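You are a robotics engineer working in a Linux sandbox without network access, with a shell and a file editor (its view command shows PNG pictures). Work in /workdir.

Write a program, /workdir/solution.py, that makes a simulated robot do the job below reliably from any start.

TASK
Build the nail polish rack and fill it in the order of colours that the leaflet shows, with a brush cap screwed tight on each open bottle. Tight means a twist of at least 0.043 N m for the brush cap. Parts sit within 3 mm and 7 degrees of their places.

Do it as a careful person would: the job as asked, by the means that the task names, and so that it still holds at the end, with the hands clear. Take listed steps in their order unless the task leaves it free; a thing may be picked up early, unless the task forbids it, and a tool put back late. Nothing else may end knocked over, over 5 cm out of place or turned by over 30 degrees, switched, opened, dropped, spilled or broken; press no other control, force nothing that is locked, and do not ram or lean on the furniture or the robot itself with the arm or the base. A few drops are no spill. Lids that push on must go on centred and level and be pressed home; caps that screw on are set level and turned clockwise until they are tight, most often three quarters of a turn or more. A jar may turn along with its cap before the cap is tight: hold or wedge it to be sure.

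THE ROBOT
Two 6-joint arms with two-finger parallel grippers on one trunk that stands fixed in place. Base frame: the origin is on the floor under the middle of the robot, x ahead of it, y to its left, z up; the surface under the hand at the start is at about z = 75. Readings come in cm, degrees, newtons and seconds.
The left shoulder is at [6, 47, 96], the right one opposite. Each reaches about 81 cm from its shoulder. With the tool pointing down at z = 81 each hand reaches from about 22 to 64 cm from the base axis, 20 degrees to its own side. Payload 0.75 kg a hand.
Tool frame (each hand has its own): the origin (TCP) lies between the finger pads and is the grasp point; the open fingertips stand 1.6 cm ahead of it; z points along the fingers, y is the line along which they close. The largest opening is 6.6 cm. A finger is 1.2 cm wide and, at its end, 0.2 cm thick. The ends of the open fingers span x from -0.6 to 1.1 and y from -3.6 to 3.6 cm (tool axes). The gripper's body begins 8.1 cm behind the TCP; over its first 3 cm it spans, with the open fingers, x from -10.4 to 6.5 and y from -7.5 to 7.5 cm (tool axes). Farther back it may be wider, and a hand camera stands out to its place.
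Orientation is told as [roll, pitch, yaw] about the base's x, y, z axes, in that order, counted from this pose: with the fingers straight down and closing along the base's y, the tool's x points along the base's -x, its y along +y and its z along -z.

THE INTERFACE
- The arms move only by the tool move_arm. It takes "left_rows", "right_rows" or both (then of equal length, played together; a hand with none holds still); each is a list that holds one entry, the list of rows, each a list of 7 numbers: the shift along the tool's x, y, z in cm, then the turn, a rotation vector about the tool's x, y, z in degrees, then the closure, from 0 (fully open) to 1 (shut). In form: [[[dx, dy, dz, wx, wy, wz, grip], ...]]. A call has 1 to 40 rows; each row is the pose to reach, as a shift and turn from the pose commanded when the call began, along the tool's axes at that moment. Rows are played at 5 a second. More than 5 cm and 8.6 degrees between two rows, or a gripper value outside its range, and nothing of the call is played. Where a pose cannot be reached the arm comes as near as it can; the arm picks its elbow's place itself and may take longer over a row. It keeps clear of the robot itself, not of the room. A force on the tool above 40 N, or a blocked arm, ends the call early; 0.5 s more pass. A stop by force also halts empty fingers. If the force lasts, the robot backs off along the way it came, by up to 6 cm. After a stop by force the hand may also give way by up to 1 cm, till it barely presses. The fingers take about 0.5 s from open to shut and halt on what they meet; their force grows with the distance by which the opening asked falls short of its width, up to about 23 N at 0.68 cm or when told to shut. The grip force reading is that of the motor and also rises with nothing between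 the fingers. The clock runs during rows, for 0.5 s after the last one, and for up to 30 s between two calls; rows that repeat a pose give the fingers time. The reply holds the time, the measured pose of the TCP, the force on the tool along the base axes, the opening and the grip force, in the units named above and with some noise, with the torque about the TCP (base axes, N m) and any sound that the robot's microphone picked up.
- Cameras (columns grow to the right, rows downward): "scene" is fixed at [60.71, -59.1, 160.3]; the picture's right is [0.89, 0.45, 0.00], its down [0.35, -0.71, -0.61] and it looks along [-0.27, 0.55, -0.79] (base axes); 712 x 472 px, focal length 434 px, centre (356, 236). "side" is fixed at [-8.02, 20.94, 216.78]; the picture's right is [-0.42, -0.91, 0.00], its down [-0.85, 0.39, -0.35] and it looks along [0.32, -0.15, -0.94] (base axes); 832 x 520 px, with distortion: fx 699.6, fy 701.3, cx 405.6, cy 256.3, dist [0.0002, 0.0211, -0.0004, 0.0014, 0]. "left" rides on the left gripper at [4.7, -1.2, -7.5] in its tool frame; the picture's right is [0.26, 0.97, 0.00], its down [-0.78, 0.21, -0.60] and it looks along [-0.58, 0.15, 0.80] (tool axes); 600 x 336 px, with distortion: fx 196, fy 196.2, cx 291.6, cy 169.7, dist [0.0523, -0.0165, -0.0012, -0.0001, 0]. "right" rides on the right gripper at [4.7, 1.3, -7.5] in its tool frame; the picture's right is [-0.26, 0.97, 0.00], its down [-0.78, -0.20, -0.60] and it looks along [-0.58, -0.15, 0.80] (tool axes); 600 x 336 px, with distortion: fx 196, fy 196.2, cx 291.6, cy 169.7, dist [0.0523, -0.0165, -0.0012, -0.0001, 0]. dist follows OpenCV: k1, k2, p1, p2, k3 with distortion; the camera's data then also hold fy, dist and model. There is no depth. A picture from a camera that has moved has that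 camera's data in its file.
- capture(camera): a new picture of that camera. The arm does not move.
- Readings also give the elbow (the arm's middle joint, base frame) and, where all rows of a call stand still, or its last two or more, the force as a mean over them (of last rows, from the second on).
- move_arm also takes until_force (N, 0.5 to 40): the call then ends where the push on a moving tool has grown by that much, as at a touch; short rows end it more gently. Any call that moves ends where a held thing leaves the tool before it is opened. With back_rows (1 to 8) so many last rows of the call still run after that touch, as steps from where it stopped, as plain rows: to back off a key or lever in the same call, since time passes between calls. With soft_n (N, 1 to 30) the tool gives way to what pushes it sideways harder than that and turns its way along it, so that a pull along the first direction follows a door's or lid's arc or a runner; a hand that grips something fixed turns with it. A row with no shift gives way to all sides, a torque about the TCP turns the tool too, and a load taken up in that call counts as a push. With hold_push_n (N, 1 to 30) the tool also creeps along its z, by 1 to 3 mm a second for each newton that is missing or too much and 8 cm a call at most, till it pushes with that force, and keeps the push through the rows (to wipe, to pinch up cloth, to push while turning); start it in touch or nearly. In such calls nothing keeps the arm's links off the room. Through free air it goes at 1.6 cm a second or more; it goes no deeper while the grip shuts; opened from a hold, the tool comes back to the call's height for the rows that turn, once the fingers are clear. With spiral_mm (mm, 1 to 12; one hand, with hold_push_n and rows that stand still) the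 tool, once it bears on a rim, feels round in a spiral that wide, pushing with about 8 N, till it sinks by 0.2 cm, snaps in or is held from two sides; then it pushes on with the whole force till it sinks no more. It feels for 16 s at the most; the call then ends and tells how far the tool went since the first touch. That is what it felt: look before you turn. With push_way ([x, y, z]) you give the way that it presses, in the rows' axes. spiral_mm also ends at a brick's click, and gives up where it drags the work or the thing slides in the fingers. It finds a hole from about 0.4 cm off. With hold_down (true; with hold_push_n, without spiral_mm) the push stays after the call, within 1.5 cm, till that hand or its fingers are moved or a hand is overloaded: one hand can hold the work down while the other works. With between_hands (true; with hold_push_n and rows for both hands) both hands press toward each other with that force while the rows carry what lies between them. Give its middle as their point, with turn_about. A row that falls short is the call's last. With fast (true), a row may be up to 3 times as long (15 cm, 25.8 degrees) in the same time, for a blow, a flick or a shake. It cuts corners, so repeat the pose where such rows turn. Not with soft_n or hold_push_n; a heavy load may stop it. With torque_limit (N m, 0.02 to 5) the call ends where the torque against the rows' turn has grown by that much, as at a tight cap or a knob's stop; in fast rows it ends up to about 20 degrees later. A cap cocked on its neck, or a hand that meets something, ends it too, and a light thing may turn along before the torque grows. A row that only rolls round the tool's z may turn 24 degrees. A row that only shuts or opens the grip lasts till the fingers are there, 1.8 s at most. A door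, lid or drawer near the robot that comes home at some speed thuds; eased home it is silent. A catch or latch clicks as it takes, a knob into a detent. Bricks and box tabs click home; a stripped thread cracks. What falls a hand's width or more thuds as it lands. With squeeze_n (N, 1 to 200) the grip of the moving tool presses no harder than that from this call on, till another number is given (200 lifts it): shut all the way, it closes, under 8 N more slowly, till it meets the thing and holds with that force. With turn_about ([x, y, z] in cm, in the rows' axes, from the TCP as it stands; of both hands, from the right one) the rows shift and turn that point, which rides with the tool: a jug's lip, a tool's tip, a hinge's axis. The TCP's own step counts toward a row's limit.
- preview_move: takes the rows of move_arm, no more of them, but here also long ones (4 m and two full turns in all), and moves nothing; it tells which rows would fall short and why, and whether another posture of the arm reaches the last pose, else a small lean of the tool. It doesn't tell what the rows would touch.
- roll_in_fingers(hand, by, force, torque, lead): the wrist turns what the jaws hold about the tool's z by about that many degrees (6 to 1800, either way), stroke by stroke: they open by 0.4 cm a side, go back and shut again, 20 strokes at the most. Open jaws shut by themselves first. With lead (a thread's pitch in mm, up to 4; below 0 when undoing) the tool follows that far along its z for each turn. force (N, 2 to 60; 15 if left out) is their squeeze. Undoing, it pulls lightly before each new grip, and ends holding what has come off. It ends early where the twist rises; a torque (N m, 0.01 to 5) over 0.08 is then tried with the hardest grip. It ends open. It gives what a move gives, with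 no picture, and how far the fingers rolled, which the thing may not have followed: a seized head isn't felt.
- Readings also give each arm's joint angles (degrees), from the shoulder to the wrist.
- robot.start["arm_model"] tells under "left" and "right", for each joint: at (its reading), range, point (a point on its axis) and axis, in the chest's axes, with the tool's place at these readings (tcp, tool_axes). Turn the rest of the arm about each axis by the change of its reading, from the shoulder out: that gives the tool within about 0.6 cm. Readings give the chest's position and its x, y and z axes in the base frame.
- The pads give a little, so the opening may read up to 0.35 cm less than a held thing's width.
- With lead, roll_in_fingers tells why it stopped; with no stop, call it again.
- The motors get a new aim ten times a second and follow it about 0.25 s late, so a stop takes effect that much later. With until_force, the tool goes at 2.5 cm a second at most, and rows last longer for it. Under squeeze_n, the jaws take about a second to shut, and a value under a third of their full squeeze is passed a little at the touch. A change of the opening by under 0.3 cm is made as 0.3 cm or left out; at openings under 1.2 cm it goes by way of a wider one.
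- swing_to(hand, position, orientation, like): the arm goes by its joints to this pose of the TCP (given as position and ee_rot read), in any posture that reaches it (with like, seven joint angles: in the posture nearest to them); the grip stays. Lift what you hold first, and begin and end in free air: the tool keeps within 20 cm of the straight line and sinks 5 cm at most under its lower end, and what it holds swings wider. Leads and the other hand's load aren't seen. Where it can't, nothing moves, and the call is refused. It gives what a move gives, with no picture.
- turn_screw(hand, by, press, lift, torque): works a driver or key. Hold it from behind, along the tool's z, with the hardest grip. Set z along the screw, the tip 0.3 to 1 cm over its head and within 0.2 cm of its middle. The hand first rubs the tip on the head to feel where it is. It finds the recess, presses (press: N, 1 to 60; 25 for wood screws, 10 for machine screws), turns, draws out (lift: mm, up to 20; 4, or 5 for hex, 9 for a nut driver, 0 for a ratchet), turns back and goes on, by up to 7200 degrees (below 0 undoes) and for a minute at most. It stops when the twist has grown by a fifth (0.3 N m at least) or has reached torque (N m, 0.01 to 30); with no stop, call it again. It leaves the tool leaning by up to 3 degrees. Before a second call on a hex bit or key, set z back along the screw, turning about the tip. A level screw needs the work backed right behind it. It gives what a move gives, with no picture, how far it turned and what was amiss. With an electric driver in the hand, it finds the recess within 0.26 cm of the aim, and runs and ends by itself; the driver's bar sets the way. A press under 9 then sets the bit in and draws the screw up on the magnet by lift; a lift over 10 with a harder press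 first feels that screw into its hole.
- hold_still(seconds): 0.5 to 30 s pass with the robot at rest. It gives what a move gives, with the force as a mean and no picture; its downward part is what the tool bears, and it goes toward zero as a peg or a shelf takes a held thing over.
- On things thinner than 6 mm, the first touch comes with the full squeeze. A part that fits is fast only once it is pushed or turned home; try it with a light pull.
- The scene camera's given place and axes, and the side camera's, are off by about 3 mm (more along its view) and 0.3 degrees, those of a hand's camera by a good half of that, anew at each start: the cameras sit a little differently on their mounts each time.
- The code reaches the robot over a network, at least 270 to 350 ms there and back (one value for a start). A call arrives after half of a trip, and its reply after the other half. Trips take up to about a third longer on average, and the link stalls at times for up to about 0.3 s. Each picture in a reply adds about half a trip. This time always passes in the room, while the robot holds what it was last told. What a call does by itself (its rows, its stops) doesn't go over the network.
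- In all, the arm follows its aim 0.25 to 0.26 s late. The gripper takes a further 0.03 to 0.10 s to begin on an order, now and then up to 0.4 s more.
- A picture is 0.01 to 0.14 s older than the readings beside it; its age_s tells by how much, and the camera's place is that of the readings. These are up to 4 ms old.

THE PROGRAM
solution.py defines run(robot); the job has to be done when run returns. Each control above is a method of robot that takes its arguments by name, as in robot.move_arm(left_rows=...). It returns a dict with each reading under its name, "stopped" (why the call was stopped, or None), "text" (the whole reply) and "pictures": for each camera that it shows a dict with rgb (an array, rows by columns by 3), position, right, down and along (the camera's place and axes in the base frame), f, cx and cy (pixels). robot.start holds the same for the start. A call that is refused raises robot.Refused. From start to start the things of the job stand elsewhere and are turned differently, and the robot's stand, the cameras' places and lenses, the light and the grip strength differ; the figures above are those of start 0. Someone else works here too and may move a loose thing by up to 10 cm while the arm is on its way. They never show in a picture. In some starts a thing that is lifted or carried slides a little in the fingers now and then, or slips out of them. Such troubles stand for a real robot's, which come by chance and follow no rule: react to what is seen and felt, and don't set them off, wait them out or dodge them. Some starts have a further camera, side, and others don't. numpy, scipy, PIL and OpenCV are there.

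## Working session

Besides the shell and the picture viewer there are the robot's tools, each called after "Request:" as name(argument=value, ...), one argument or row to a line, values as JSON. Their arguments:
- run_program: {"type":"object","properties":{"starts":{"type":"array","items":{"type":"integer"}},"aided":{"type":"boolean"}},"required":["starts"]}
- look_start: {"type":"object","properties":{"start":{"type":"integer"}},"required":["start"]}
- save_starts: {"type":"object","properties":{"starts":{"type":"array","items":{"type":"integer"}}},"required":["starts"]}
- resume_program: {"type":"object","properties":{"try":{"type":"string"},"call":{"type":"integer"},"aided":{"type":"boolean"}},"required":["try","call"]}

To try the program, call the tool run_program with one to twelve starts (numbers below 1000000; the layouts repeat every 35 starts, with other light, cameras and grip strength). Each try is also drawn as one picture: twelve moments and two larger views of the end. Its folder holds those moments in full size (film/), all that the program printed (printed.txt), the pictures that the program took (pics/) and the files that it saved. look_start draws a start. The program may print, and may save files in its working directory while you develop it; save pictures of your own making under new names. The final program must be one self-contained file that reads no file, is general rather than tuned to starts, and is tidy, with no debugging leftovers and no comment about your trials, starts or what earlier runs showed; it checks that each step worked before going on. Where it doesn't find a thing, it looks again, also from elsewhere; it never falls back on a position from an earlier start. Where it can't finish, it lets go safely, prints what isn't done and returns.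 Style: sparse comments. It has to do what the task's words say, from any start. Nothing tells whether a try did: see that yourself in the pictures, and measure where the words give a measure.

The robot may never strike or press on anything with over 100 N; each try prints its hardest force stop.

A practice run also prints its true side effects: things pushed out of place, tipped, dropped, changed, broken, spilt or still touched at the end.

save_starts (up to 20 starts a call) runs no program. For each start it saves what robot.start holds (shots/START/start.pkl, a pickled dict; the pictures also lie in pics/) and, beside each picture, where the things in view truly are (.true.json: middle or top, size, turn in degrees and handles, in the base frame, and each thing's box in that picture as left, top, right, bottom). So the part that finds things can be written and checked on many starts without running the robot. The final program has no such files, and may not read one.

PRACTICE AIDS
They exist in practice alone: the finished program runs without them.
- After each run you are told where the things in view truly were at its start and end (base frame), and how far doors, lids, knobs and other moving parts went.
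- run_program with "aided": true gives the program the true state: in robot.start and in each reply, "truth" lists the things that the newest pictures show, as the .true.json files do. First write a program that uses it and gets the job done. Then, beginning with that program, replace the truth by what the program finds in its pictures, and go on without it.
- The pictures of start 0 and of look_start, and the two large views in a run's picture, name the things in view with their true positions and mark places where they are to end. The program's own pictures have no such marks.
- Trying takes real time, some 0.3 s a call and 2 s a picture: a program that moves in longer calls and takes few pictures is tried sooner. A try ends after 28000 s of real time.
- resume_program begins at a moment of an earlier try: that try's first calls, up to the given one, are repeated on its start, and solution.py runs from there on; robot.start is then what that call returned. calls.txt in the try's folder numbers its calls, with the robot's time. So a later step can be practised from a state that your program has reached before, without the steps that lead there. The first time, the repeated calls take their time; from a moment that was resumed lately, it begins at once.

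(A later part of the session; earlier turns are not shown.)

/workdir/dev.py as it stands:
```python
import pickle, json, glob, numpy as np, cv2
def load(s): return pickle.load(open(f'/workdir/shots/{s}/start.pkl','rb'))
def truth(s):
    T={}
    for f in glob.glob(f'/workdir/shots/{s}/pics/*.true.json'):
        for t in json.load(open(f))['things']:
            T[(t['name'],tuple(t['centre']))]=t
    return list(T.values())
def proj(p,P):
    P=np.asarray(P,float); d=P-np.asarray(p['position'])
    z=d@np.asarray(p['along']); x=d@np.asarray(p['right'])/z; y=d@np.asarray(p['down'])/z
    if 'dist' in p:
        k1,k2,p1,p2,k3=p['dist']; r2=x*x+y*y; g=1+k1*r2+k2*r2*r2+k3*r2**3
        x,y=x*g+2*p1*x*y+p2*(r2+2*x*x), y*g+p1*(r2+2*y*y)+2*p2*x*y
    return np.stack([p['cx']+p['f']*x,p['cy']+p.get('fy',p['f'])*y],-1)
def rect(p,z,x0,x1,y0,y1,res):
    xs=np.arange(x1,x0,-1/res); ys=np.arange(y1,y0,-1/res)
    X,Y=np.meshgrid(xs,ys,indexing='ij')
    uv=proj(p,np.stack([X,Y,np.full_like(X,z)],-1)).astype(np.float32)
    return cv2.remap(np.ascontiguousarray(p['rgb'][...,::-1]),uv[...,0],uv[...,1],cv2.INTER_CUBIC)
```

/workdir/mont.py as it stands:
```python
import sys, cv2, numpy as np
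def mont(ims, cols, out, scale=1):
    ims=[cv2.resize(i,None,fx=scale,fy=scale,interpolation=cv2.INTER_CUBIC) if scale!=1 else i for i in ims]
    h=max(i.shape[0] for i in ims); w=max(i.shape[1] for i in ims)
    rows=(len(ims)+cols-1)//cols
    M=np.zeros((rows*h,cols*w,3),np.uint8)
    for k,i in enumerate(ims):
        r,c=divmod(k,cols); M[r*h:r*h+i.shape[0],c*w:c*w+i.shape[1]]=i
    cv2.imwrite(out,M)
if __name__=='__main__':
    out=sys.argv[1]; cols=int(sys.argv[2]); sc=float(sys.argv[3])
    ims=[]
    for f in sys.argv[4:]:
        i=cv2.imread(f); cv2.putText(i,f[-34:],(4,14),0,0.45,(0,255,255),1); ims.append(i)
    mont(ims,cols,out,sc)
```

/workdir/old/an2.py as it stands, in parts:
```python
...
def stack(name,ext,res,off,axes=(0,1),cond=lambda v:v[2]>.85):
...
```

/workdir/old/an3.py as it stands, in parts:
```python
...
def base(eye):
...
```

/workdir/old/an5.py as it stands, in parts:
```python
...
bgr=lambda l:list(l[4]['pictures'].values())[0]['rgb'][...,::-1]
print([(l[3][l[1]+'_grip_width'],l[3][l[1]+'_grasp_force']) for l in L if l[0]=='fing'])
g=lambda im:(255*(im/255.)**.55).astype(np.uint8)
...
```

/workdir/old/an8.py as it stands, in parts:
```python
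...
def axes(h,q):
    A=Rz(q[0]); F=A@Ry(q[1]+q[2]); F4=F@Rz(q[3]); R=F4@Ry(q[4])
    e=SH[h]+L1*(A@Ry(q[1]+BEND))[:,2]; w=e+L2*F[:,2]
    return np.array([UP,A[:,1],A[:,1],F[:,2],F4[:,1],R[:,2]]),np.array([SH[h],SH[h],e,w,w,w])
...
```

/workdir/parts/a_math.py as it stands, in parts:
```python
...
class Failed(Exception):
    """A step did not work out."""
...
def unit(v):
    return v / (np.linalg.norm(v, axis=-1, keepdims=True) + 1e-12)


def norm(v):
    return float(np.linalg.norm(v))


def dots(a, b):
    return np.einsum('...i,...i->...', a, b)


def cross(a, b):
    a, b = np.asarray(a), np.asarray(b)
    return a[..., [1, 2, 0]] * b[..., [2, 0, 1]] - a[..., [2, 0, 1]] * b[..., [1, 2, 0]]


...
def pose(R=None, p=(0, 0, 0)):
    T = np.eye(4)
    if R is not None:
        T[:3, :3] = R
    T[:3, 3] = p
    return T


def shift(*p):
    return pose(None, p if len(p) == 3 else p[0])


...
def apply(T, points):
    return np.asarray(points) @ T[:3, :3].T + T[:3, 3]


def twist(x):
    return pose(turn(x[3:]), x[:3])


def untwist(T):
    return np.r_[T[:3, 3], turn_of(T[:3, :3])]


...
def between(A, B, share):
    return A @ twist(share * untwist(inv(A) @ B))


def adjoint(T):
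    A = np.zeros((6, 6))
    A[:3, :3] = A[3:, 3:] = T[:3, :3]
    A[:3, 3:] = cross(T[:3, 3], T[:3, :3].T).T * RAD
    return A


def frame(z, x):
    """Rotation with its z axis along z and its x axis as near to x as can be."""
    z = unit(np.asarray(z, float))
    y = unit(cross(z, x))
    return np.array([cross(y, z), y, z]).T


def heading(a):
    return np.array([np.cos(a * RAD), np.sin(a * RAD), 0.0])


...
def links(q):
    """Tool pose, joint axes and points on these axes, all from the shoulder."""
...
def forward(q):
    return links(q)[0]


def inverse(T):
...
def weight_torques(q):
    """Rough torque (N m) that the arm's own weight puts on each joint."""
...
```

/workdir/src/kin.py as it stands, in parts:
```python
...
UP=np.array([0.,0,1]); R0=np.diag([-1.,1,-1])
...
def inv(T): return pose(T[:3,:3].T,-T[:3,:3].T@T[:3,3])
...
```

View /workdir/v/a.png

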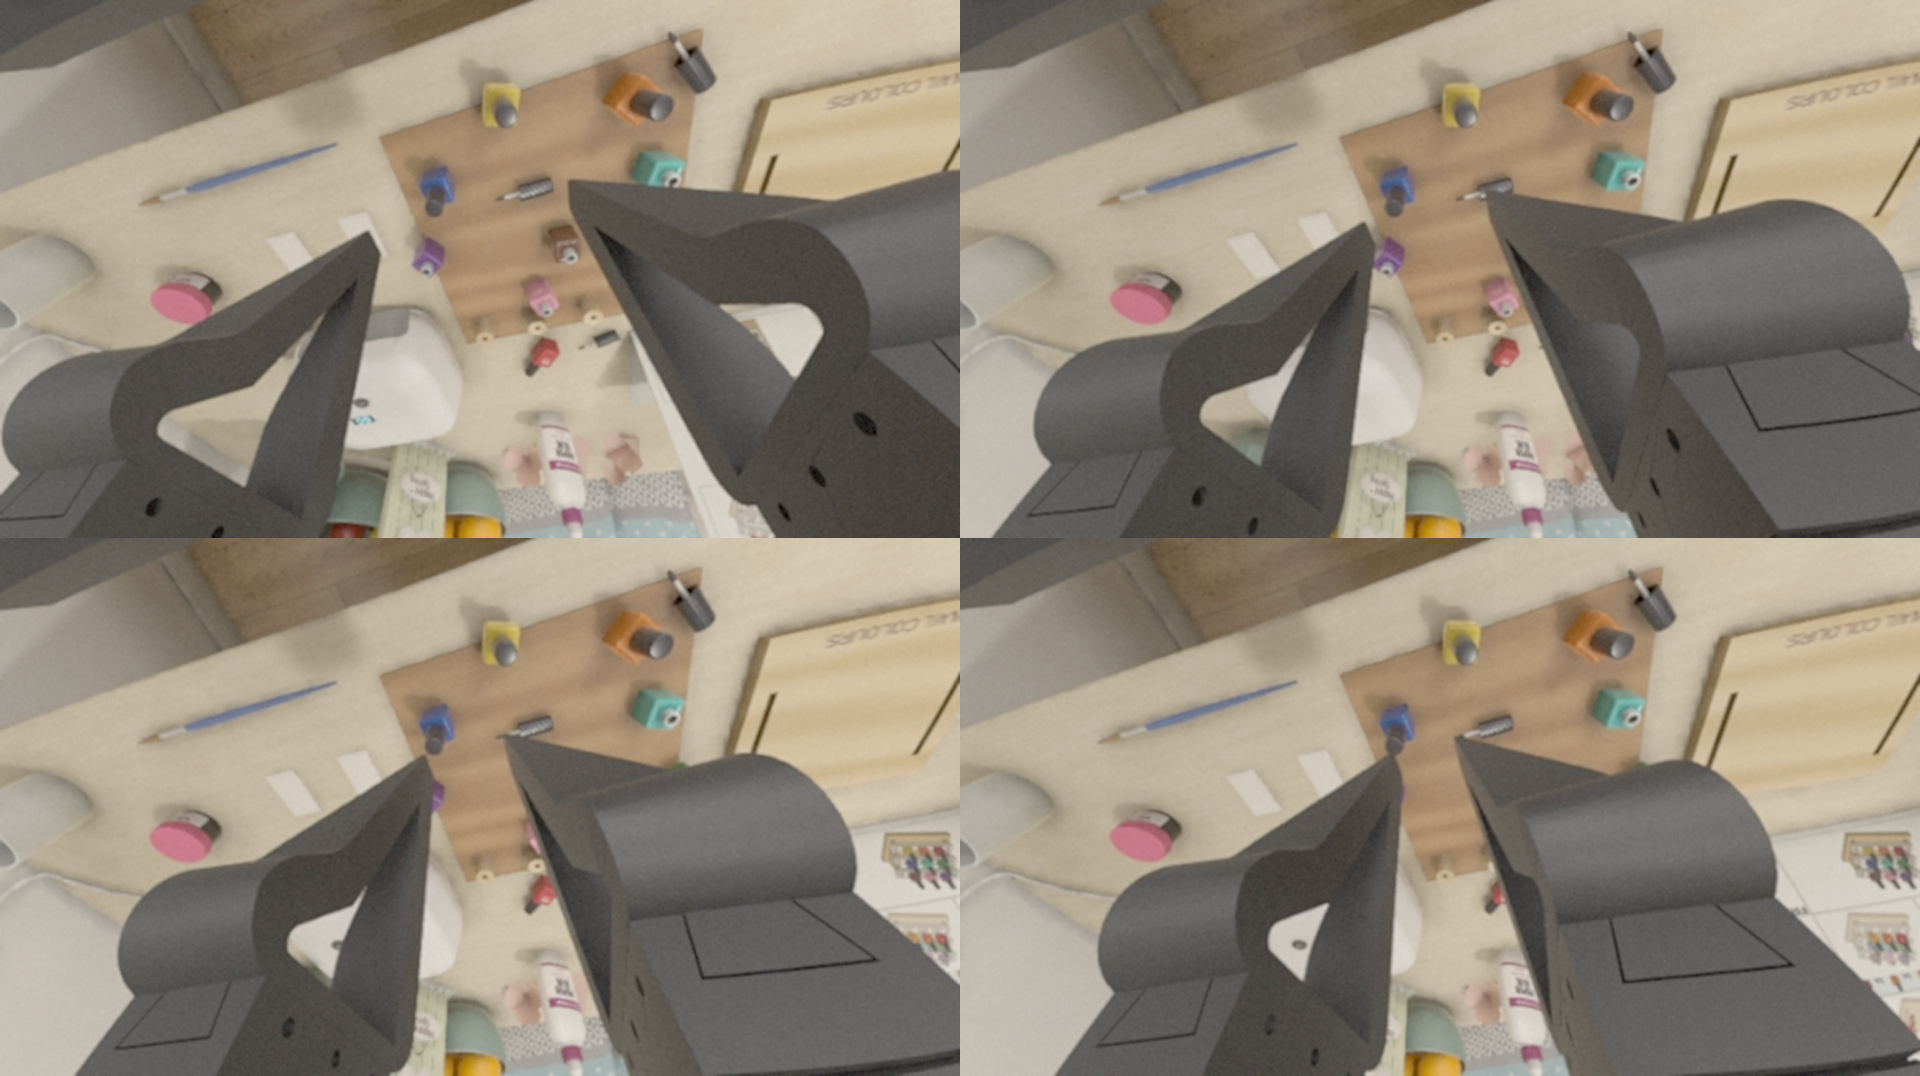

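```bash
cd /workdir && cat > parts/b_shapes.py <<'E'


# ---------------------------------------------------------------- shapes

TABLE, TRAY_TOP = 75.0, 75.6
SLOT_X, SLOT_Y, BASE_TOP = 8.2, (-3.85, 6.25), 0.75
ROW_PITCH, ROW_RISE, POCKET_PITCH = 4.7, 2.6, 4.8
SIDE_STEP, TAB_HALF, TAB_HEIGHT, SIDE_FOOT, TONGUE_HALF = 0.4, 0.8, 1.4, -3.2, 5.0
POCKET_DEPTH = 1.3
BODY_HALF, BODY_HEIGHT, NECK_RADIUS, NECK_TOP = 1.35, 3.7, 0.6, 4.8
CAP_RADIUS, CAP_LENGTH, BRUSH_TIP, CAP_SEAT = 0.9, 3.2, -2.6, 3.9
BRIGHTER, DARKER, EITHER = 1, -1, 2


class Shape:
    """Solids (middle, half size, radius of the upright corners) and points along the edges that show."""

    def __init__(self, solids, edges=()):
        self.solids = np.array(solids, float)
        self.edges = np.vstack(edges) if len(edges) else np.zeros((0, 16))
        self.skin = np.vstack([skin_of(s) for s in self.solids])


def solid(x, y, z, corner=0.0):
    return [*np.mean([x, y, z], 1), *np.ptp([x, y, z], axis=1) / 2, corner]


def rod(radius, z, x=0.0, y=0.0):
    return solid((x - radius, x + radius), (y - radius, y + radius), z, radius)


def skin_of(s, step=0.7):
    """Points all over the surface of a solid."""
    step = max(step, s[3:6].max() / 10)
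    grid = np.stack(np.meshgrid(*[np.linspace(-1, 1, 2 + int(2 * h / step)) for h in s[3:6]]), -1).reshape(-1, 3)
    points = grid[np.abs(grid).max(1) > 0.999] * s[3:6]
    core = np.clip(points[:, :2], s[6] - s[3:5], s[3:5] - s[6])
    out = points[:, :2] - core
    points[:, :2] = core + unit(out) * np.minimum(np.linalg.norm(out, axis=1, keepdims=True), s[6])
    return points + s[:3]


def edge(a, b, face, other, step, radius=0.0, crease=0, outline=EITHER, paint=0):
    """Points along an edge between two faces. crease and outline tell how the inner side compares
    with the outer one when both faces show, or only one; paint is the kind of colour inside."""
    a, b = np.array(a, float), np.array(b, float)
    length = norm(b - a)
    trim = min(0.12, length / 4)
    count = max(1, round((length - 2 * trim) / step))
    share = (trim + (np.arange(count) + 0.5) / count * (length - 2 * trim)) / length
    rows = np.empty((count, 16))
    rows[:, :3] = a + share[:, None] * (b - a)
    rows[:, 3:] = [*unit(b - a), *face, *other, 0, crease, outline, paint]
    rows[:, 12] = np.interp(share, (0, 1), np.broadcast_to(radius, 2))
    return rows


def rim(x, y, z, step, facing=1, hole=False, **looks):
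    """The four edges of a level rectangle."""
    corners = [(x[0], y[0], z), (x[1], y[0], z), (x[1], y[1], z), (x[0], y[1], z)]
    walls = np.array([-EY, EX, EY, -EX]) * (-1 if hole else 1)
    return np.vstack([edge(corners[i], corners[(i + 1) % 4], facing * UP, walls[i], step, **looks) for i in range(4)])


def uprights(x, y, z, step, **looks):
    return np.vstack([edge((x * i, y * j, z[0]), (x * i, y * j, z[1]), EX * i, EY * j, step, **looks)
                      for i in (-1, 1) for j in (-1, 1)])


def ring(radius, z, count, facing=1, hole=False, **looks):
    rows = []
    for a in np.arange(count) * 360 / count:
        out, along = heading(a), heading(a + 90) * 0.01
        at = out * radius + z * UP
        rows.append(edge(at - along, at + along, facing * UP, -out if hole else out, 1, **looks))
    return np.vstack(rows)


def hole(x, y, z, step):
    return rim(x, y, z, step, hole=True, crease=BRIGHTER, outline=BRIGHTER)


def both(h):
    return -h, h


def base_shape():
    x, y = both(10), both(8.8)
    slots = [hole((s - 0.33, s + 0.33), SLOT_Y, BASE_TOP, 0.35) for s in both(SLOT_X)]
    return Shape([solid(x, y, both(BASE_TOP))],
                 slots + [rim(x, y, BASE_TOP, 0.6, crease=BRIGHTER), rim(x, y, -BASE_TOP, 0.9, -1, outline=DARKER)])


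def tray_shape(width, depth):
    x, y = both(depth / 2), both(width / 2)
    return Shape([solid(x, y, (-0.6, 0))], [rim(x, y, 0, 0.7, outline=DARKER), rim(x, y, -0.6, 0.7, -1, outline=DARKER)])


def tier_shape():
    x, y = both(9.4), both(2.1)
    pockets = [hole((c - 1.4, c + 1.4), both(1.4), 0.8, 0.35) for c in (-POCKET_PITCH, 0, POCKET_PITCH)]
    holes = [hole((c - 0.35, c + 0.35), both(0.85), 0.8, 0.3) for c in both(SLOT_X)]
    return Shape([solid(x, y, both(0.8))],
                 pockets + holes + [rim(x, y, 0.8, 0.5, crease=BRIGHTER), rim(x, y, -0.8, 0.9, -1)])


def side_shape():
    x, end = both(0.3), 1.5 * ROW_PITCH
    solids = [solid(x, both(TONGUE_HALF), (-4.4, SIDE_FOOT))]
    path = [(-TONGUE_HALF, -4.4), (-TONGUE_HALF, SIDE_FOOT), (-end, SIDE_FOOT)]
    for row in (-1, 0, 1):
        y, z = row * ROW_PITCH, SIDE_STEP + row * ROW_RISE
        solids += [solid(x, (y - ROW_PITCH / 2, y + ROW_PITCH / 2), (SIDE_FOOT, z)),
                   solid(x, (y - TAB_HALF, y + TAB_HALF), (z, z + TAB_HEIGHT))]
        path += [(y - ROW_PITCH / 2, z), (y - TAB_HALF, z), (y - TAB_HALF, z + TAB_HEIGHT),
                 (y + TAB_HALF, z + TAB_HEIGHT), (y + TAB_HALF, z), (y + ROW_PITCH / 2, z)]
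    path += [(end, SIDE_FOOT), (TONGUE_HALF, SIDE_FOOT), (TONGUE_HALF, -4.4)]
    edges = []
    for a, b in zip(path, path[1:] + path[:1]):
        out = unit(np.array([0, a[1] - b[1], b[0] - a[0]]))
        edges += [edge((0.3 * s, *a), (0.3 * s, *b), out, s * EX, 0.35, crease=EITHER) for s in (-1, 1)]
    return Shape(solids, edges)


def cap_parts(z):
    solids = [rod(CAP_RADIUS, (z, z + CAP_LENGTH))]
    looks = dict(outline=DARKER, paint=2)
    return solids, [uprights(0, 0, (z + 0.1, z + CAP_LENGTH - 0.1), 0.25, radius=(CAP_RADIUS, 0.8), **looks),
                    ring(0.8, z + CAP_LENGTH, 18, **looks), ring(CAP_RADIUS, z, 18, -1, **looks)]


def cap_shape():
    solids, edges = cap_parts(0)
    return Shape(solids + [rod(0.2, (BRUSH_TIP, 0))], edges)


def bottle_shape(capped):
    r = 0.25
    core, z = BODY_HALF - r, (r, BODY_HEIGHT - r)
    solids = [solid(both(BODY_HALF), both(BODY_HALF), (0, BODY_HEIGHT), r)]
    looks = dict(radius=r, paint=1)
    edges = [uprights(core, core, z, 0.25, **looks), rim(both(core), both(core), z[0], 0.25, -1, **looks),
             rim(both(core), both(core), z[1], 0.25, **looks)]
    if capped:
        more, others = cap_parts(CAP_SEAT)
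        return Shape(solids + more, edges + others)
    return Shape(solids + [rod(NECK_RADIUS, (BODY_HEIGHT, NECK_TOP))],
                 edges + [ring(0.38, NECK_TOP, 12, hole=True, crease=BRIGHTER, outline=BRIGHTER),
                          ring(NECK_RADIUS, NECK_TOP, 14, outline=BRIGHTER)])


BASE, TIER, SIDE, CAP = base_shape(), tier_shape(), side_shape(), cap_shape()
BOTTLE = {capped: bottle_shape(capped) for capped in (False, True)}
E
cat > parts/c_gripper.py <<'E'


# ---------------------------------------------------------------- gripper

OPEN, TIP, PAD_X = 6.6, 1.75, 0.2
# Cross-sections of a finger: z, its two x limits, and how far its inner and outer face stand off the gap.
FINGER = np.array([[TIP, -0.3, 0.7, 0.0, 0.25], [-2.5, -1.7, 1.9, 0.2, 1.6], [-3.3, -2.0, 2.3, 0.25, 2.5],
                   [-4.7, -2.6, 2.7, 0.3, 2.7], [-6.5, -2.6, 2.7, 0.3, 3.0]])
FINGER_LINES = np.array([[[0.7, 0.2, 1.7], [1.6, 1.2, -1.5]], [[-0.2, 0.0, 1.7], [-1.3, 0.15, -1.5]]])
HAND_SOLIDS = np.array([solid(both(2.6), both(7.5), (-9.6, -6.5)), solid((3.4, 6.4), both(2.6), (-10.5, -6.4)),
                        solid((-10.5, -2.6), both(2.7), (-13.2, -8.1)), solid(both(3.4), both(3.8), (-15, -9.6)),
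                        solid(both(3.0), both(3.0), (-23, -15))])
HAND_SKIN = np.vstack([skin_of(s, 1.7) for s in HAND_SOLIDS])


def finger_section(z):
    return np.array([np.interp(-z, -FINGER[:, 0], FINGER[:, k]) for k in range(1, 5)])


def finger_skin():
    points = []
    for z in (TIP, 1.4, 1.0, 0.5, 0, -0.6, -1.2, -1.8, -2.5, -3.3, -4, -4.7, -5.6, -6.5):
        x0, x1, y0, y1 = finger_section(z)
        xs = np.linspace(x0, x1, 2 + int((x1 - x0) / 0.9))
        points += [(x, y, z) for x in xs for y in (y0, y1)]
        points += [(x, (y0 + y1) / 2, z) for x in (x0, x1) if y1 - y0 > 1]
    return np.array(points)


FINGER_SKIN = finger_skin()


def both_fingers(points, width):
    one = points + EY * width / 2
    return np.vstack([one, one * (1, -1, 1)])


def gripper_skin(width):
    return np.vstack([both_fingers(FINGER_SKIN, width), HAND_SKIN])


def gripper_solids(width):
    solids = list(HAND_SOLIDS)
    cuts = (TIP, 0.7, -0.4, -1.6, -3.0, -6.5)
    for front, back in zip(cuts, cuts[1:]):
        x0, x1, _, y = finger_section(back)
        solids += [solid((x0, x1), (s * width / 2, s * (width / 2 + y)), (back, front)) for s in (-1, 1)]
    return np.array(solids)


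def finger_shape(width):
    """The edges by which a hand's camera finds its own fingers."""
    edges = []
    for s in (-1, 1):
        outer, inner = (FINGER_LINES + EY * width / 2) * (1, s, 1)
        edges += [edge(*outer, s * EY - 0.9 * EX, EX - 0.9 * s * EY, 0.15, outline=DARKER),
                  edge(*inner, -EX, EX - 0.9 * s * EY, 0.15, outline=DARKER),
                  edge(outer[0], inner[0], UP, -UP + 0.01 * EX, 0.15, outline=DARKER)]
    return edges
E
cat > parts/d_filter.py <<'E'


# ---------------------------------------------------------------- what is known, and how well

class Filter:
    """One Kalman filter over the errors of the arms, the cameras and the poses of all things."""

    SIZE = 260

    def __init__(self):
        self.x = np.zeros(self.SIZE)
        self.P = np.zeros((self.SIZE, self.SIZE))
        self.used = 0

    def block(self, spread):
        part = slice(self.used, self.used + len(spread))
        self.used = part.stop
        self.restart(part, np.diag(np.square(spread)))
        return part

    def restart(self, part, covariance):
        self.x[part] = self.P[part] = self.P[:, part] = 0
        self.P[part, part] = covariance

    def fade(self, part, keep, spread):
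        self.x[part] *= keep
        self.P[part] *= keep
        self.P[:, part] *= keep
        self.P[part, part] += np.diag(np.square(spread)) * (1 - keep ** 2)

    def own(self, part, T):
        """How a frame at T moves in the world with its six errors."""
        J = np.zeros((6, self.SIZE))
        J[:, part] = adjoint(T)
        return J


def spread_about(T, axes, spread):
    """Covariance of the pose T in its own frame, from spreads along and about other axes."""
    A = adjoint(pose(T[:3, :3].T @ axes))
    return A @ np.diag(np.square(spread)) @ A.T


class Thing:
    """A rigid thing. It lies in the world, or rides on a holder: a hand or the rack's base."""

    def __init__(self, known, kind, shape, T, spread, colour=None):
        self.known, self.kind, self.shape, self.colour = known, kind, shape, colour
        self.part = known.block(np.ones(6))
        self.holder, self.anchor = None, T
        self.seated = False
        self.put(T, spread)

    def __str__(self):
        return f'{self.colour} {self.kind}' if self.colour else self.kind

    @property
    def local(self):
        return self.anchor @ twist(self.known.x[self.part])

    @property
    def T(self):
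        return self.local if self.holder is None else self.holder.T @ self.local

    @property
    def at(self):
        return self.T[:3, 3]

    def jacobian(self):
        J = self.known.own(self.part, self.T)
        return J if self.holder is None else J + self.holder.jacobian()

    def put(self, T, spread, holder=None):
        """Start anew from the pose T; it and its spread are told in the holder's axes."""
        self.holder, self.anchor = holder, T
        self.known.restart(self.part, spread_about(T, np.eye(3), spread))

    def doubt(self, spread):
        self.known.P[self.part, self.part] += spread_about(self.local, np.eye(3), spread)

    def hand_over(self, holder):
        """Change the holder and keep what is known of the pose."""
        known, T = self.known, self.T
        B = adjoint(inv(T)) @ (self.jacobian() - (0 if holder is None else holder.jacobian()))
        known.P[self.part] = B @ known.P
        known.P[:, self.part] = known.P @ B.T
        known.x[self.part] = 0
        self.holder, self.anchor = holder, T if holder is None else inv(holder.T) @ T

    def spread_from(self, other, point):
        """How unsure a point of this thing is, as seen from another frame."""
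        B = adjoint(inv(self.T @ shift(point))) @ (self.jacobian() - other.jacobian())
        return np.sqrt(np.maximum(np.diag(B @ self.known.P @ B.T), 0))


class Solids:
    """Many solids in the world, to measure distances and to block rays."""

    def __init__(self, placed):
        placed = [(T, s) for T, s in placed if len(s)]
        self.R = np.concatenate([np.broadcast_to(T[:3, :3], (len(s), 3, 3)) for T, s in placed])
        self.middle = np.vstack([apply(T, s[:, :3]) for T, s in placed])
        self.half = np.vstack([s[:, 3:6] for _, s in placed])
        self.corner = np.concatenate([s[:, 6] for _, s in placed])
        extent = (np.abs(self.R) * self.half[:, None]).sum(2)
        self.low, self.high = self.middle - extent, self.middle + extent

    def near(self, low, high):
        return np.flatnonzero(((self.low < high) & (self.high > low)).all(1))

    def distance(self, points, most=2.0):
        """Signed distance of each point from the nearest solid, counted up to most."""
        k = self.near(points.min(0) - most, points.max(0) + most)
        found = np.full(len(points), float(most))
        k_at, p_at = np.nonzero(((points > self.low[k, None] - most) & (points < self.high[k, None] + most)).all(2))
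        if len(p_at):
            k = k[k_at]
            d = np.abs(np.einsum('ni,nij->nj', points[p_at] - self.middle[k], self.R[k])) - self.half[k]
            x, y = d[:, 0] + self.corner[k], d[:, 1] + self.corner[k]
            side = np.hypot(np.maximum(x, 0), np.maximum(y, 0)) + np.minimum(np.maximum(x, y), 0) - self.corner[k]
            d = np.hypot(np.maximum(side, 0), np.maximum(d[:, 2], 0)) + np.minimum(np.maximum(side, d[:, 2]), 0)
            np.minimum.at(found, p_at, d)
        return found

    def hide(self, eye, points, spare=0.15):
        """Which points cannot be seen from the eye."""
        k = self.near(np.minimum(points.min(0), eye), np.maximum(points.max(0), eye))
        half = self.half[k] - 0.05 - 0.3 * self.corner[k, None] * (1, 1, 0)
        start = np.einsum('ki,kij->kj', eye - self.middle[k], self.R[k])
        outside = (np.abs(start) > half).any(1)
        k, half, start = k[outside], half[outside, None], start[outside, None]
        ray = points - eye
        step = 1 / (ray @ self.R[k] + 1e-9)
        a, b = (-half - start) * step, (half - start) * step
        enter, leave = np.minimum(a, b).max(2), np.maximum(a, b).min(2)
        return ((enter < leave) & (leave > 0) & (enter < 1 - spare / np.linalg.norm(ray, axis=1))).any(0)
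E
```

```text
(no output)
```

```bash
cd /workdir && python3 - <<'E'
s=open('parts/c_gripper.py').read()
s=s[:s.index('def finger_shape')]+'''def finger_edges():
    """The outlines by which a hand's camera finds its own open fingers."""
    edges = []
    for s in (-1, 1):
        outer, inner = (FINGER_LINES + EY * OPEN / 2) * (1, s, 1)
        edges += [edge(a, b, out, out, 0.12, outline=DARKER)
                  for a, b, out in ((*outer, s * EY), (*inner, -s * EY - EX), (outer[0], inner[0], UP))]
    return np.vstack(edges)
'''
open('parts/c_gripper.py','w').write(s)
E
cat > parts/e_vision.py <<'E'


# ---------------------------------------------------------------- pictures and edges

class View:
    """A picture with its camera. The place of a hand's camera follows from the filter."""

    def __init__(self, picture, arm=None):
        self.rgb = np.ascontiguousarray(picture['rgb'][..., :3], np.uint8)
        self.height, self.width = self.rgb.shape[:2]
        self.focal = np.array([picture['f'], picture.get('fy', picture['f'])])
        self.centre = np.array([picture['cx'], picture['cy']]) - 0.5
        self.lens = np.array(picture.get('dist', np.zeros(5)), float)
        self.given = pose(frame(picture['along'], picture['right']), picture['position'])
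        self.arm, self.cache = arm, {}
        self.clear = np.ones((self.height, self.width), bool)
        if arm and arm.eye is not None:
            arm.observe(self.given @ inv(arm.eye))
            self.stance, self.opening = arm.stance, arm.width
            self.mask_fingers()

    def mask_fingers(self):
        covered = np.zeros((self.height, self.width), np.uint8)
        eye = inv(self.arm.eye @ twist(self.arm.known.x[self.arm.eye_part]))
        for front, back in zip(FINGER, FINGER[1:]):
            corners = np.array([(c[i], c[j], c[0]) for c in (front, back) for i in (1, 2) for j in (3, 4)])
            for half in np.split(both_fingers(corners, self.opening), 2):
                hull = cv2.convexHull(np.round(self.pixels(apply(eye, half))).astype(np.int32))
                cv2.fillConvexPoly(covered, hull, 1)
        self.clear = cv2.dilate(covered, np.ones((5, 5), np.uint8)) == 0

    @property
    def T(self):
        if self.arm is None:
            return self.given
        return self.arm.pose_at(self.stance) @ self.arm.eye @ twist(self.arm.known.x[self.arm.eye_part])

    def jacobian(self):
        if self.arm is None:
            return 0
        return self.arm.jacobian(self.stance) + self.arm.known.own(self.arm.eye_part, self.T)

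    def slack(self):
        """Spread of the camera's pose that the filter does not keep."""
        if self.arm is None:
            return np.array([0.3, 0.3, 0.5, 0.3, 0.3, 0.3])
        return np.repeat([0.004, 0.02], 3) if self.stance is self.arm.stance else WANDER

    def kept(self, name, make):
        if name not in self.cache:
            self.cache[name] = make()
        return self.cache[name]

    @property
    def image(self):
        return self.kept('image', lambda: cv2.GaussianBlur(self.rgb.astype(np.float32), (0, 0), 0.6))

    def pixels(self, seen):
        z = np.maximum(seen[..., 2], 0.3)
        x, y = seen[..., 0] / z, seen[..., 1] / z
        k1, k2, p1, p2, k3 = self.lens
        r2 = np.minimum(x * x + y * y, 3.6)
        gain = 1 + r2 * (k1 + r2 * (k2 + r2 * k3))
        return np.stack([x * gain + 2 * p1 * x * y + p2 * (r2 + 2 * x * x),
                         y * gain + 2 * p2 * x * y + p1 * (r2 + 2 * y * y)], -1) * self.focal + self.centre

    def project(self, points):
        return self.pixels(apply(inv(self.T), points))

    def sample(self, image, uv):
        flat_uv = uv.astype(np.float32).reshape(-1, uv.shape[-2], 2)
        found = cv2.remap(image, flat_uv, None, cv2.INTER_LINEAR, borderMode=cv2.BORDER_REPLICATE)
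        return found.reshape(uv.shape[:-1] + image.shape[2:])

    def shows(self, uv):
        u, v = (np.clip(uv[..., k] + 0.5, 0, size - 1).astype(int) for k, size in enumerate((self.width, self.height)))
        return (u > 1) & (u < self.width - 2) & (v > 1) & (v < self.height - 2) & self.clear[v, u]

    def slopes(self):
        def make():
            light = cv2.GaussianBlur(np.log(self.rgb.mean(2, dtype=np.float32) + 15), (0, 0), 1.6)
            return np.dstack(np.gradient(light)[::-1]) * self.clear[..., None]
        return self.kept('slopes', make)


class Sight:
    """The edges of a shape that one view should show, with the shape at the pose seen (in the camera's axes)."""

    def __init__(self, view, edges, seen, blockers=None):
        self.view, self.seen = view, seen
        eye = inv(seen)[:3, 3]
        ray = unit(edges[:, :3] - eye)
        face, other = -dots(edges[:, 6:9], ray), -dots(edges[:, 9:12], ray)
        outline = (face * other < 0) | (face == other)
        crease = ~outline & (face > 0.05) & (other > 0) & (edges[:, 13] != 0)
        out = unit(cross(edges[:, 3:6], ray))
        out *= np.sign(dots(out, edges[:, 9:12] + edges[:, 6:9] * np.where(outline, 1, -1)[:, None]))[:, None]
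        points = edges[:, :3] + edges[:, 12:13] * out
        inside = apply(seen, points)
        uv = view.pixels(inside)
        stretch = np.linalg.norm(view.pixels(apply(seen, points + 0.1 * edges[:, 3:6])) - uv, axis=1)
        keep = (outline | crease) & (inside[:, 2] > 1.5) & view.shows(uv) & (np.abs(dots(edges[:, 3:6], ray)) < 0.97)
        keep &= np.hypot(inside[:, 0], inside[:, 1]) < 1.8 * inside[:, 2]
        if blockers is not None and keep.any():
            T = view.T @ seen
            keep[keep] = ~blockers.hide(view.T[:3, 3], apply(T, points[keep]))
        self.points, self.along, self.out = points[keep], edges[keep, 3:6], out[keep]
        self.sense = np.where(outline, edges[:, 14], edges[:, 13])[keep]
        self.paint = edges[keep, 15].astype(int)
        self.share = np.clip(stretch[keep], 0.15, 1)
        self.count = len(self.points)

    def lay(self, error):
        """Pixels, outward normals and how a change of pose moves each point along its normal."""
        seen = self.seen @ twist(error)
        uv = self.view.pixels(apply(seen, self.points))
        along = unit(self.view.pixels(apply(seen, self.points + 0.02 * self.along)) - uv)
        normal = along[:, ::-1] * (1, -1)
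        scale = dots(self.view.pixels(apply(seen, self.points + 0.02 * self.out)) - uv, normal) / 0.02
        J = np.abs(scale)[:, None] * np.hstack([self.out, cross(self.points, self.out) * RAD])
        return uv, normal * np.sign(scale)[:, None], J

    def scores(self, errors, most=70):
        """Rough fit of many guesses at once."""
        k = np.unique(np.linspace(0, self.count - 1, most).astype(int))
        normal = self.lay(np.zeros(6))[1][k]
        moved = self.points[k] + errors[:, None, :3] + cross(errors[:, None, 3:] * RAD, self.points[k])
        uv = self.view.pixels(apply(self.seen, moved))
        rise = dots(self.view.sample(self.view.slopes(), uv), normal)
        rise = np.where(self.sense[k] == EITHER, np.abs(rise), -rise * self.sense[k])
        return (np.clip(rise / 0.05, -0.3, 1) * self.view.shows(uv)).mean(1) * self.share.sum()

    def measure(self, error, reach, likeness=None):
        """Offset (pixels) of the nearest fitting edge from each point, its weight, and the Jacobian."""
        view = self.view
        uv, normal, J = self.lay(error)
        steps = np.arange(-reach - 2, reach + 2.01, 0.5)
        line = uv[:, None] + steps[:, None] * normal[:, None]
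        aside = (normal[:, ::-1] * (0.8, -0.8))[:, None]
        colours = (view.sample(view.image, line + aside) + view.sample(view.image, line - aside)) / 2
        change = colours[:, 3:-1] - colours[:, 1:-3]
        size = np.sqrt(dots(change, change))
        darker = -change.sum(2) * self.sense[:, None] > 0
        strength = size * (darker | (self.sense[:, None] == EITHER)) / (colours[:, 2:-2].sum(2) / 3 + 25)
        strength *= view.shows(line[:, 2:-2])
        if likeness is not None:
            like = likeness(colours, self.paint)
            drop = np.clip((like[:, :-4] - like[:, 4:]) * 2.5, 0.05, 1) * np.clip(like[:, :-4] * 2, 0.05, 1)
            strength = np.where(self.paint[:, None] > 0, np.minimum(strength * 2, 0.25) * drop, strength)
        steps = steps[2:-2]
        peak = (size[:, 1:-1] >= size[:, :-2]) & (size[:, 1:-1] > size[:, 2:])
        merit = peak * np.minimum(strength[:, 1:-1], 0.2) * np.exp(-(steps[1:-1] / reach) ** 2)
        i, k = np.arange(self.count), merit.argmax(1) + 1
        a, b, c = size[i, k - 1], size[i, k], size[i, k + 1]
        offset = steps[k] + np.clip(0.25 * (a - c) / np.minimum(a - 2 * b + c, -1e-6), -0.25, 0.25)
        weight = (merit[i, k - 1] > 0) * np.clip((strength[i, k] - 0.02) / 0.06, 0, 1)
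        return offset, weight * self.share, J


class Match:
    """Fit of one shape to several views at once. prior is the covariance of its pose errors in all views."""

    def __init__(self, sights, prior, likeness=None):
        self.sights, self.prior, self.likeness = sights, prior, likeness
        self.stiff = np.linalg.inv(prior)
        self.total = sum(s.share.sum() for s in sights)
        self.blur = max(np.sqrt(dots(J @ prior[6 * i:6 * i + 6, 6 * i:6 * i + 6], J).mean())
                        for i, J in enumerate(s.lay(np.zeros(6))[2] for s in sights))
        self.error, self.information, self.support, self.merit = None, None, 0.0, -np.inf

    def guesses(self, count=3):
        random = np.random.default_rng(1)
        root = np.linalg.cholesky(self.prior)
        tries = random.standard_normal((int(np.clip(12 * self.blur ** 2, 150, 1500)), len(root))) * 1.2
        for width in (0.45, 0.25, 0.12, 0):
            errors = tries @ root.T
            score = sum(s.scores(errors[:, 6 * i:6 * i + 6]) for i, s in enumerate(self.sights))
            best = tries[np.argsort(0.002 * self.total * dots(tries, tries) - score)[:10]]
            tries = np.vstack([best, np.repeat(best, 25, 0) + width * random.standard_normal((250, len(root)))])
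        picked = []
        for guess in best:
            if all(norm(guess - other) > 0.6 for other in picked):
                picked.append(guess)
        return [root @ guess for guess in picked[:count]]

    def refine(self, error, reaches):
        size = len(error)
        for reach in reaches:
            found = [s.measure(error[6 * i:6 * i + 6], reach, self.likeness) for i, s in enumerate(self.sights)]
            step, information, pull = np.zeros(size), np.zeros((size, size)), np.zeros(size)
            for scale in np.geomspace(reach * 0.7, max(0.6, reach * 0.25), 3):
                for i, (offset, weight, J) in enumerate(found):
                    k = slice(6 * i, 6 * i + 6)
                    w = weight / (1 + ((offset - J @ step[k]) / scale) ** 2) ** 2 / 0.5 ** 2
                    information[k, k], pull[k] = J.T @ (w[:, None] * J), J.T @ (w * offset)
                step = np.linalg.solve(information + self.stiff, pull - self.stiff @ error)
            error = error + step
        hits = sum((np.minimum(2 * weight, s.share) * (np.abs(offset - J @ step[6 * i:6 * i + 6]) < 0.9)).sum()
                   for i, (s, (offset, weight, J)) in enumerate(zip(self.sights, found)))
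        surprise = error @ self.stiff @ error
        merit = hits / self.total - 0.002 * surprise
        if merit > self.merit:
            self.error, self.information, self.merit = error, information, merit
            self.support, self.surprise = hits / self.total, surprise

    def run(self):
        self.refine(np.zeros(len(self.prior)), (np.clip(round(2 * self.blur), 3, 7), 3, 2))
        if self.blur > 2.2 and self.merit < 0.9:
            for guess in self.guesses():
                self.refine(guess, (4, 3, 2))
        return self


def fit(known, frame_of, edges, views, blockers=None, likeness=None, floor=(0.008, 0.08)):
    """Match the edges of something with a pose and a Jacobian; None where too little of it is in view."""
    T, J = frame_of.T, frame_of.jacobian()
    sights = [Sight(v, edges, inv(v.T) @ T, blockers and blockers(v)) for v in views]
    sights = [s for s in sights if s.count >= 8]
    if not sights:
        return None
    B = np.vstack([adjoint(inv(T)) @ (J - s.view.jacobian()) for s in sights])
    prior = B @ known.P @ B.T
    for i, s in enumerate(sights):
        A = adjoint(inv(s.seen)) * s.view.slack()
        prior[6 * i:6 * i + 6, 6 * i:6 * i + 6] += A @ A.T + np.diag(np.repeat(floor, 3) ** 2)
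    match = Match(sights, prior, likeness).run()
    match.B, match.frame_of = B, frame_of
    return match


def believe(known, match):
    """Take a match into the filter."""
    gain = known.P @ match.B.T @ match.stiff
    wanted = [s.seen @ twist(e) for s, e in zip(match.sights, match.error.reshape(-1, 6))]
    known.x += gain @ match.error
    if np.abs(match.error).max() > 1:
        left = np.concatenate([untwist(inv(match.frame_of.T) @ s.view.T @ w) for s, w in zip(match.sights, wanted)])
        known.x += gain @ (left - match.error + match.B @ gain @ match.error)
    known.P -= gain @ (match.prior - np.linalg.inv(match.information + match.stiff)) @ gain.T
    known.P[:] = (known.P + known.P.T) / 2
E
cat > parts/f_arm.py <<'E'


# ---------------------------------------------------------------- arms

# Spreads of an arm's errors: its mount, its joints' zeros, their give under weight, and the tool on the wrist.
ARM_SPREAD = [0.5, 0.5, 0.5, 0.5, 0.5, 0.5, 1.5, 1.8, 1.8, 1.8, 1.8, 1.0,
              0, 0.12, 0.15, 0.5, 0.5, 0, 0.3, 0.3, 0.3, 1.8, 1.8, 1.8]
WANDER = np.array([0.05, 0.05, 0.05, 0.15, 0.15, 0.15])


def play_of(q):
    """Middle and half width of the band in which friction lets each joint rest off its command."""
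    load = weight_torques(q)
    middle = np.array([0, 0.17, 0.1, 0.3, 0.3, 0]) * load
    half = np.array([0.17, 0.05, 0.1, 0.17, 0.17, 0.2]) + np.array([0, 0.15, 0.08, 0, 0, 0]) * np.abs(load)
    return middle, half


class Stance:
    """One reading of an arm."""

    def __init__(self, arm, T, joints):
        T = shift(-SHOULDER[arm.name]) @ T
        exact = inverse(T)
        self.q = exact if exact is not None and np.abs(exact - joints).max() < 1.5 else joints
        self.rest = inv(forward(self.q)) @ T
        self.load = weight_torques(self.q)


class Arm:
    def __init__(self, robot, known, name):
        self.robot, self.known, self.name = robot, known, name
        self.part = known.block(ARM_SPREAD)
        self.wander_part = known.block(WANDER)
        self.eye_part = known.block([0.17, 0.17, 0.2, 0.2, 0.2, 0.2])
        self.stance = self.eye = self.held = None
        self.read(robot.start)
        self.eye = inv(self.reading) @ View(robot.start['pictures'][name]).given
        self.command, self.sense, self.grip = self.q.copy(), np.zeros(6), 0.0

    def read(self, reply):
        def value(key):
            return reply[f'{self.name}_{key}']
        side = -1 if self.name == 'left' else 1
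        self.joints = np.array(value('joint angles'))[[0, 1, 3, 4, 5, 6]] * (side, 1, 1, side, 1, side)
        self.width = value('grip_width')
        roll, pitch, yaw = value('ee_rot')
        self.observe(pose(rz(yaw) @ ry(pitch) @ rx(roll) @ FINGERS_DOWN, value('position')))
        return reply

    def observe(self, reading):
        if self.stance:
            far, turned = gap(self.reading, reading)
            self.known.fade(self.wander_part, np.exp(-far / 25 - turned / 60 - 0.002), WANDER)
        self.reading, self.stance = reading, Stance(self, reading, self.joints)

    @property
    def q(self):
        return self.stance.q

    @property
    def T(self):
        return self.pose_at(self.stance)

    @property
    def mount(self):
        return shift(SHOULDER[self.name]) @ twist(self.known.x[self.part][:6])

    def true_joints(self, q, load):
        errors = self.known.x[self.part]
        return q + errors[6:12] + errors[12:18] * load

    def tool(self, now=True):
        return twist(self.known.x[self.part][18:] + self.known.x[self.wander_part] * now)

    def pose_at(self, stance):
        return self.mount @ forward(self.true_joints(stance.q, stance.load)) @ stance.rest @ self.tool(stance is self.stance)

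    def pose_of(self, q):
        return self.mount @ forward(self.true_joints(q, weight_torques(q))) @ self.tool()

    def jacobian(self, stance=None):
        stance = stance or self.stance
        T, mount = self.pose_at(stance), self.mount
        _, axes, points = links(self.true_joints(stance.q, stance.load))
        axes = axes @ mount[:3, :3].T
        joints = np.hstack([cross(apply(mount, points), axes) * RAD, axes]).T
        J = self.known.own(self.wander_part, T) * (stance is self.stance)
        J[:, self.part] = np.hstack([adjoint(mount), joints, joints * stance.load, adjoint(T)])
        return J

    def solve(self, T, exact=True):
        """Joint readings at which the tool truly stands at T, or None."""
        true = inverse(inv(self.mount) @ T @ inv(self.tool()))
        if true is None:
            return None
        q = true - self.known.x[self.part][6:12]
        if exact:
            q = q - self.known.x[self.part][12:18] * weight_torques(q)
        return q

    def look(self):
        return View(self.robot.capture(camera=self.name)['pictures'][self.name], self)

    def send(self, commands, grips=None, **options):
        """Play joint commands as rows."""
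        rows, back = [], inv(forward(self.command))
        for k, command in enumerate(commands):
            self.grip = self.grip if grips is None else float(grips[min(k, len(grips) - 1)])
            rows.append([*map(float, untwist(back @ forward(command))), self.grip])
        reply = self.read(self.robot.move_arm(**{f'{self.name}_rows': [rows]}, **options))
        self.command = np.array(commands[-1])
        return reply

    def commands_for(self, path, lead=0.9):
        """Commands that make up for friction along a path of joint angles, in steps that a row allows."""
        commands, at = [self.command], self.q
        for q in path:
            moving = np.abs(q - at) > 0.02
            self.sense = np.where(moving, np.sign(q - at), self.sense)
            at = np.where(moving, q, at)
            middle, half = play_of(q)
            last, command = commands[-1], q - middle + lead * self.sense * half
            far, turned = gap(forward(last), forward(command))
            count = int(max(far / 4.6, turned / 7.9, np.abs(command - last).max() / 14)) + 1
            commands += [last + (command - last) * (k + 1) / count for k in range(count)]
        return commands[1:]

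    def follow(self, path, free=True, **options):
        start = self.q
        commands = self.commands_for(path)
        for k in range(0, len(commands), 40):
            reply = self.send(commands[k:k + 40], **options)
            if reply['stopped']:
                break
        if free or reply['stopped']:
            middle, half = play_of(self.q)
            sure = (np.abs(self.q - start) > 0.3) | bool(reply['stopped'])
            self.command = np.where(sure, self.q - middle + 0.9 * self.sense * half, self.command)
        return reply

    def sweep(self, stops, speed=1.0):
        """Go through these joint angles, easing in and out."""
        stops = np.array([self.q, *stops])
        rows = [0.0]
        for a, b in zip(stops, stops[1:]):
            poses = [forward(a + (b - a) * s) for s in np.linspace(0, 1, 5)]
            rows.append(rows[-1] + 1e-3 + 4 * max(max(np.divide(gap(A, B), (4.2, 7.4))) for A, B in zip(poses, poses[1:])))
        count = int(rows[-1] / speed) + 3
        pace = np.minimum(1, np.minimum(np.arange(1, count + 1) / 2.0, np.arange(count, 0, -1) ** 1.5 / 5.0))
        along = np.cumsum(pace) / pace.sum() * rows[-1]
        return self.follow(np.array([np.interp(along, rows, stops[:, j]) for j in range(6)]).T)

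    def line(self, T, step=1.0, start=None, **options):
        """Go straight to T."""
        start = self.T if start is None else start
        far, turned = gap(start, T)
        count = int(max(far / step, turned / (3 * step))) + 2
        shares = 1 - (1 - np.arange(1, count + 1) / count) ** 1.5
        path = [self.solve(between(start, T, s)) for s in shares]
        if any(q is None for q in path):
            raise Failed('a pose is out of reach')
        return self.follow(path, **options)

    def miss(self, T, point=(0, 0, 0)):
        """How far a point of the tool is from where it would be with the tool at T (world axes)."""
        return apply(self.T, point) - apply(T, point)

    def trim(self, T, within=0.06, point=(0, 0, 0), tries=5, weights=(1, 1, 1)):
        """Correct what friction has left."""
        for _ in range(tries):
            goal = self.solve(T)
            if goal is None or (norm(self.miss(T, point) * weights) < within and gap(self.T, T)[1] < 0.5):
                break
            lacks = goal - self.q
            lacks *= np.abs(lacks) > within * np.array([0.4, 0.4, 0.6, 1.5, 1.5, 4])
            sense = np.where(lacks != 0, np.sign(lacks), self.sense)
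            change = lacks + 0.8 * (sense - self.sense) * play_of(goal)[1]
            self.sense = sense
            self.send([self.command + change * s for s in (0.7, 1)])

    def open_to(self, width, **options):
        return self.send([self.command] * 2, [float(np.clip(1 - width / OPEN, 0, 1))], **options)
E
cat > build.py <<'E'
import sys,glob
parts=sorted(glob.glob('/workdir/parts/[a-z]_*.py'))
def source(extra=(),upto='z'):
    return ''.join(open(p).read() for p in parts if p.split('/')[-1][0]<=upto)+''.join('\n\n'+open('/workdir/'+e).read() for e in extra)
if __name__=='__main__':
    open('/workdir/solution.py','w').write(source(sys.argv[1:]))
E
cat > lib.py <<'E'
import build,pickle,sys,glob,json,os,time
exec(compile(build.source(),'/workdir/v/lib_src.py','exec')); open('/workdir/v/lib_src.py','w').write(build.source())
from mont import mont
from dev import load,truth
np.set_printoptions(precision=2,suppress=True,linewidth=190)
class Stub:
    def __init__(s,start): s.start=start
def dot(im,uv,col,k=1,r=.6):
    for u in uv:
        if np.abs(u).max()<3000: cv2.circle(im,(int(((u[0]+.5)*k-.5)*16),int(((u[1]+.5)*k-.5)*16)),int(r*16),col,-1,cv2.LINE_AA,4)
def big(v,k=1,g=.75):
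    im=np.clip(255*(v.rgb[...,::-1]/255.)**g,0,255).astype(np.uint8)
    return cv2.resize(im,None,fx=k,fy=k,interpolation=cv2.INTER_CUBIC) if k!=1 else im
E
cat > t.py <<'E'
from lib import *
from scipy.optimize import least_squares
V=[]
for s in range(35):
    st=load(s); K=Filter()
    for h in SHOULDER:
        a=Arm(Stub(st),K,h); v=View(st['pictures'][h],a); v.clear[:]=True; V.append((s,h,a,v,6.6))
for s in (0,3):
    L=pickle.load(open(f'runs/005_start{s}/log.pkl','rb')); L=L[1] if isinstance(L,tuple) else L
    for l in L:
        if l[0]=='fing' and 3.9<l[3][l[1]+'_grip_width']<6:
            a=[x[2] for x in V if x[:2]==(s,l[1])][0]; a.read(l[3]); v=View(l[4]['pictures'][l[1]],a); v.clear[:]=True; V.append((s,l[1],a,v,a.width))
for h in SHOULDER:
    X=np.array([untwist(x[2].eye) for x in V if x[1]==h]); print(h,X.mean(0),X.std(0))
import lib
def edges(P,w):
    lib.FINGER_LINES=P; lib.OPEN=w; e=lib.finger_edges(); lib.OPEN=6.6; return e
def lines(p): return np.array([[[p[0],p[1],p[2]],[p[3],p[4],-1.5]],[[p[5],p[6],p[2]],[p[7],p[8],-1.5]]])
p=np.array([.7,.2,1.7,1.6,1.2,-.2,0,-1.3,.15]); Z={}
for it,reach in enumerate((8,6,4,3,2,2)):
    keys=sorted({x[:2] for x in V}); n=9+6*len(keys); H=np.zeros((n,n)); g=np.zeros(n); sup=[]
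    for s,h,a,v,w in V:
        z=Z.setdefault((s,h),np.zeros(6)); k=9+6*keys.index((s,h)); seen=inv(a.eye)
        E=edges(lines(p),w); S=Sight(v,E,seen); d,W,J=S.measure(z,reach); uv,nr,_=S.lay(z)
        if S.count!=len(E): continue
        Jp=[]
        for j in range(9):
            E2=edges(lines(p+1e-4*np.eye(9)[j]),w); Jp.append(dots(v.pixels(apply(seen@twist(z),E2[:,:3]))-uv,nr)/1e-4)
        A=np.zeros((len(d),n)); A[:,:9]=np.array(Jp).T; A[:,k:k+6]=J; W=W/(1+(d/(reach*.5))**2)**2/.25
        H+=A.T@(W[:,None]*A); g+=A.T@(W*d); sup.append(np.median(abs(d)))
    pr=np.r_[np.full(9,1/.3**2),np.tile(1/np.array([.17,.17,.2,.2,.2,.2])**2,len(keys))]; x=np.r_[np.zeros(9),np.concatenate([Z[k] for k in keys])]
    dx=np.linalg.solve(H+np.diag(pr),g-pr*x); p+=dx[:9]
    for i,k in enumerate(keys): Z[k]=Z[k]+dx[9+6*i:15+6*i]
    print(p,len(sup),np.median(sup))
X=np.array(list(Z.values())); print(X.mean(0),X.std(0)); print(np.round(lines(p),2).tolist())
ims=[]
for s,h,a,v,w in V[:2]+V[-2:]:
    im=big(v,2,.55); dot(im,v.pixels(apply(inv(a.eye)@twist(Z[s,h]),edges(lines(p),w)[:,:3])),(0,0,255),2)
    a.known.x[a.eye_part]=untwist(inv(a.eye)@inv(twist(Z[s,h]))@a.eye); v.mask_fingers()
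    c,_=cv2.findContours(cv2.resize((~v.clear).astype(np.uint8),None,fx=2,fy=2),cv2.RETR_LIST,cv2.CHAIN_APPROX_NONE); cv2.drawContours(im,c,-1,(0,255,0),1); ims.append(im[140:,100:1100])
mont(ims,2,'v/a.png')
E
python3 t.py
```

```text
left [  4.72  -1.26  -7.53 -31.14 -23.98  72.45] [0.02 0.02 0.01 0.06 0.06 0.07]
right [  4.71   1.23  -7.56 -25.66 -33.37 100.8 ] [0.07 0.07 0.02 0.07 0.06 0.07]
[ 0.74  0.1   1.76  1.55  1.2  -0.22  0.03 -1.21  0.24] 78 2.147302709519863
[ 0.85  0.04  1.7   1.55  1.31 -0.15  0.01 -1.18  0.26] 78 0.3661696966737509
[ 0.86  0.03  1.68  1.51  1.41 -0.15  0.01 -1.2   0.28] 78 0.11996152438223362
[ 0.86  0.03  1.67  1.5   1.43 -0.16  0.01 -1.21  0.28] 78 0.09102262556552887
[ 0.85  0.03  1.66  1.48  1.43 -0.17  0.01 -1.23  0.28] 78 0.0901145376265049
[ 0.85  0.03  1.65  1.48  1.43 -0.17  0.01 -1.22  0.28] 78 0.09009501338005066
[-0.01 -0.02  0.   -0.   -0.    0.02] [0.14 0.11 0.24 0.13 0.09 0.28]
[[[0.85, 0.03, 1.65], [1.48, 1.43, -1.5]], [[-0.17, 0.01, 1.65], [-1.22, 0.28, -1.5]]]
```

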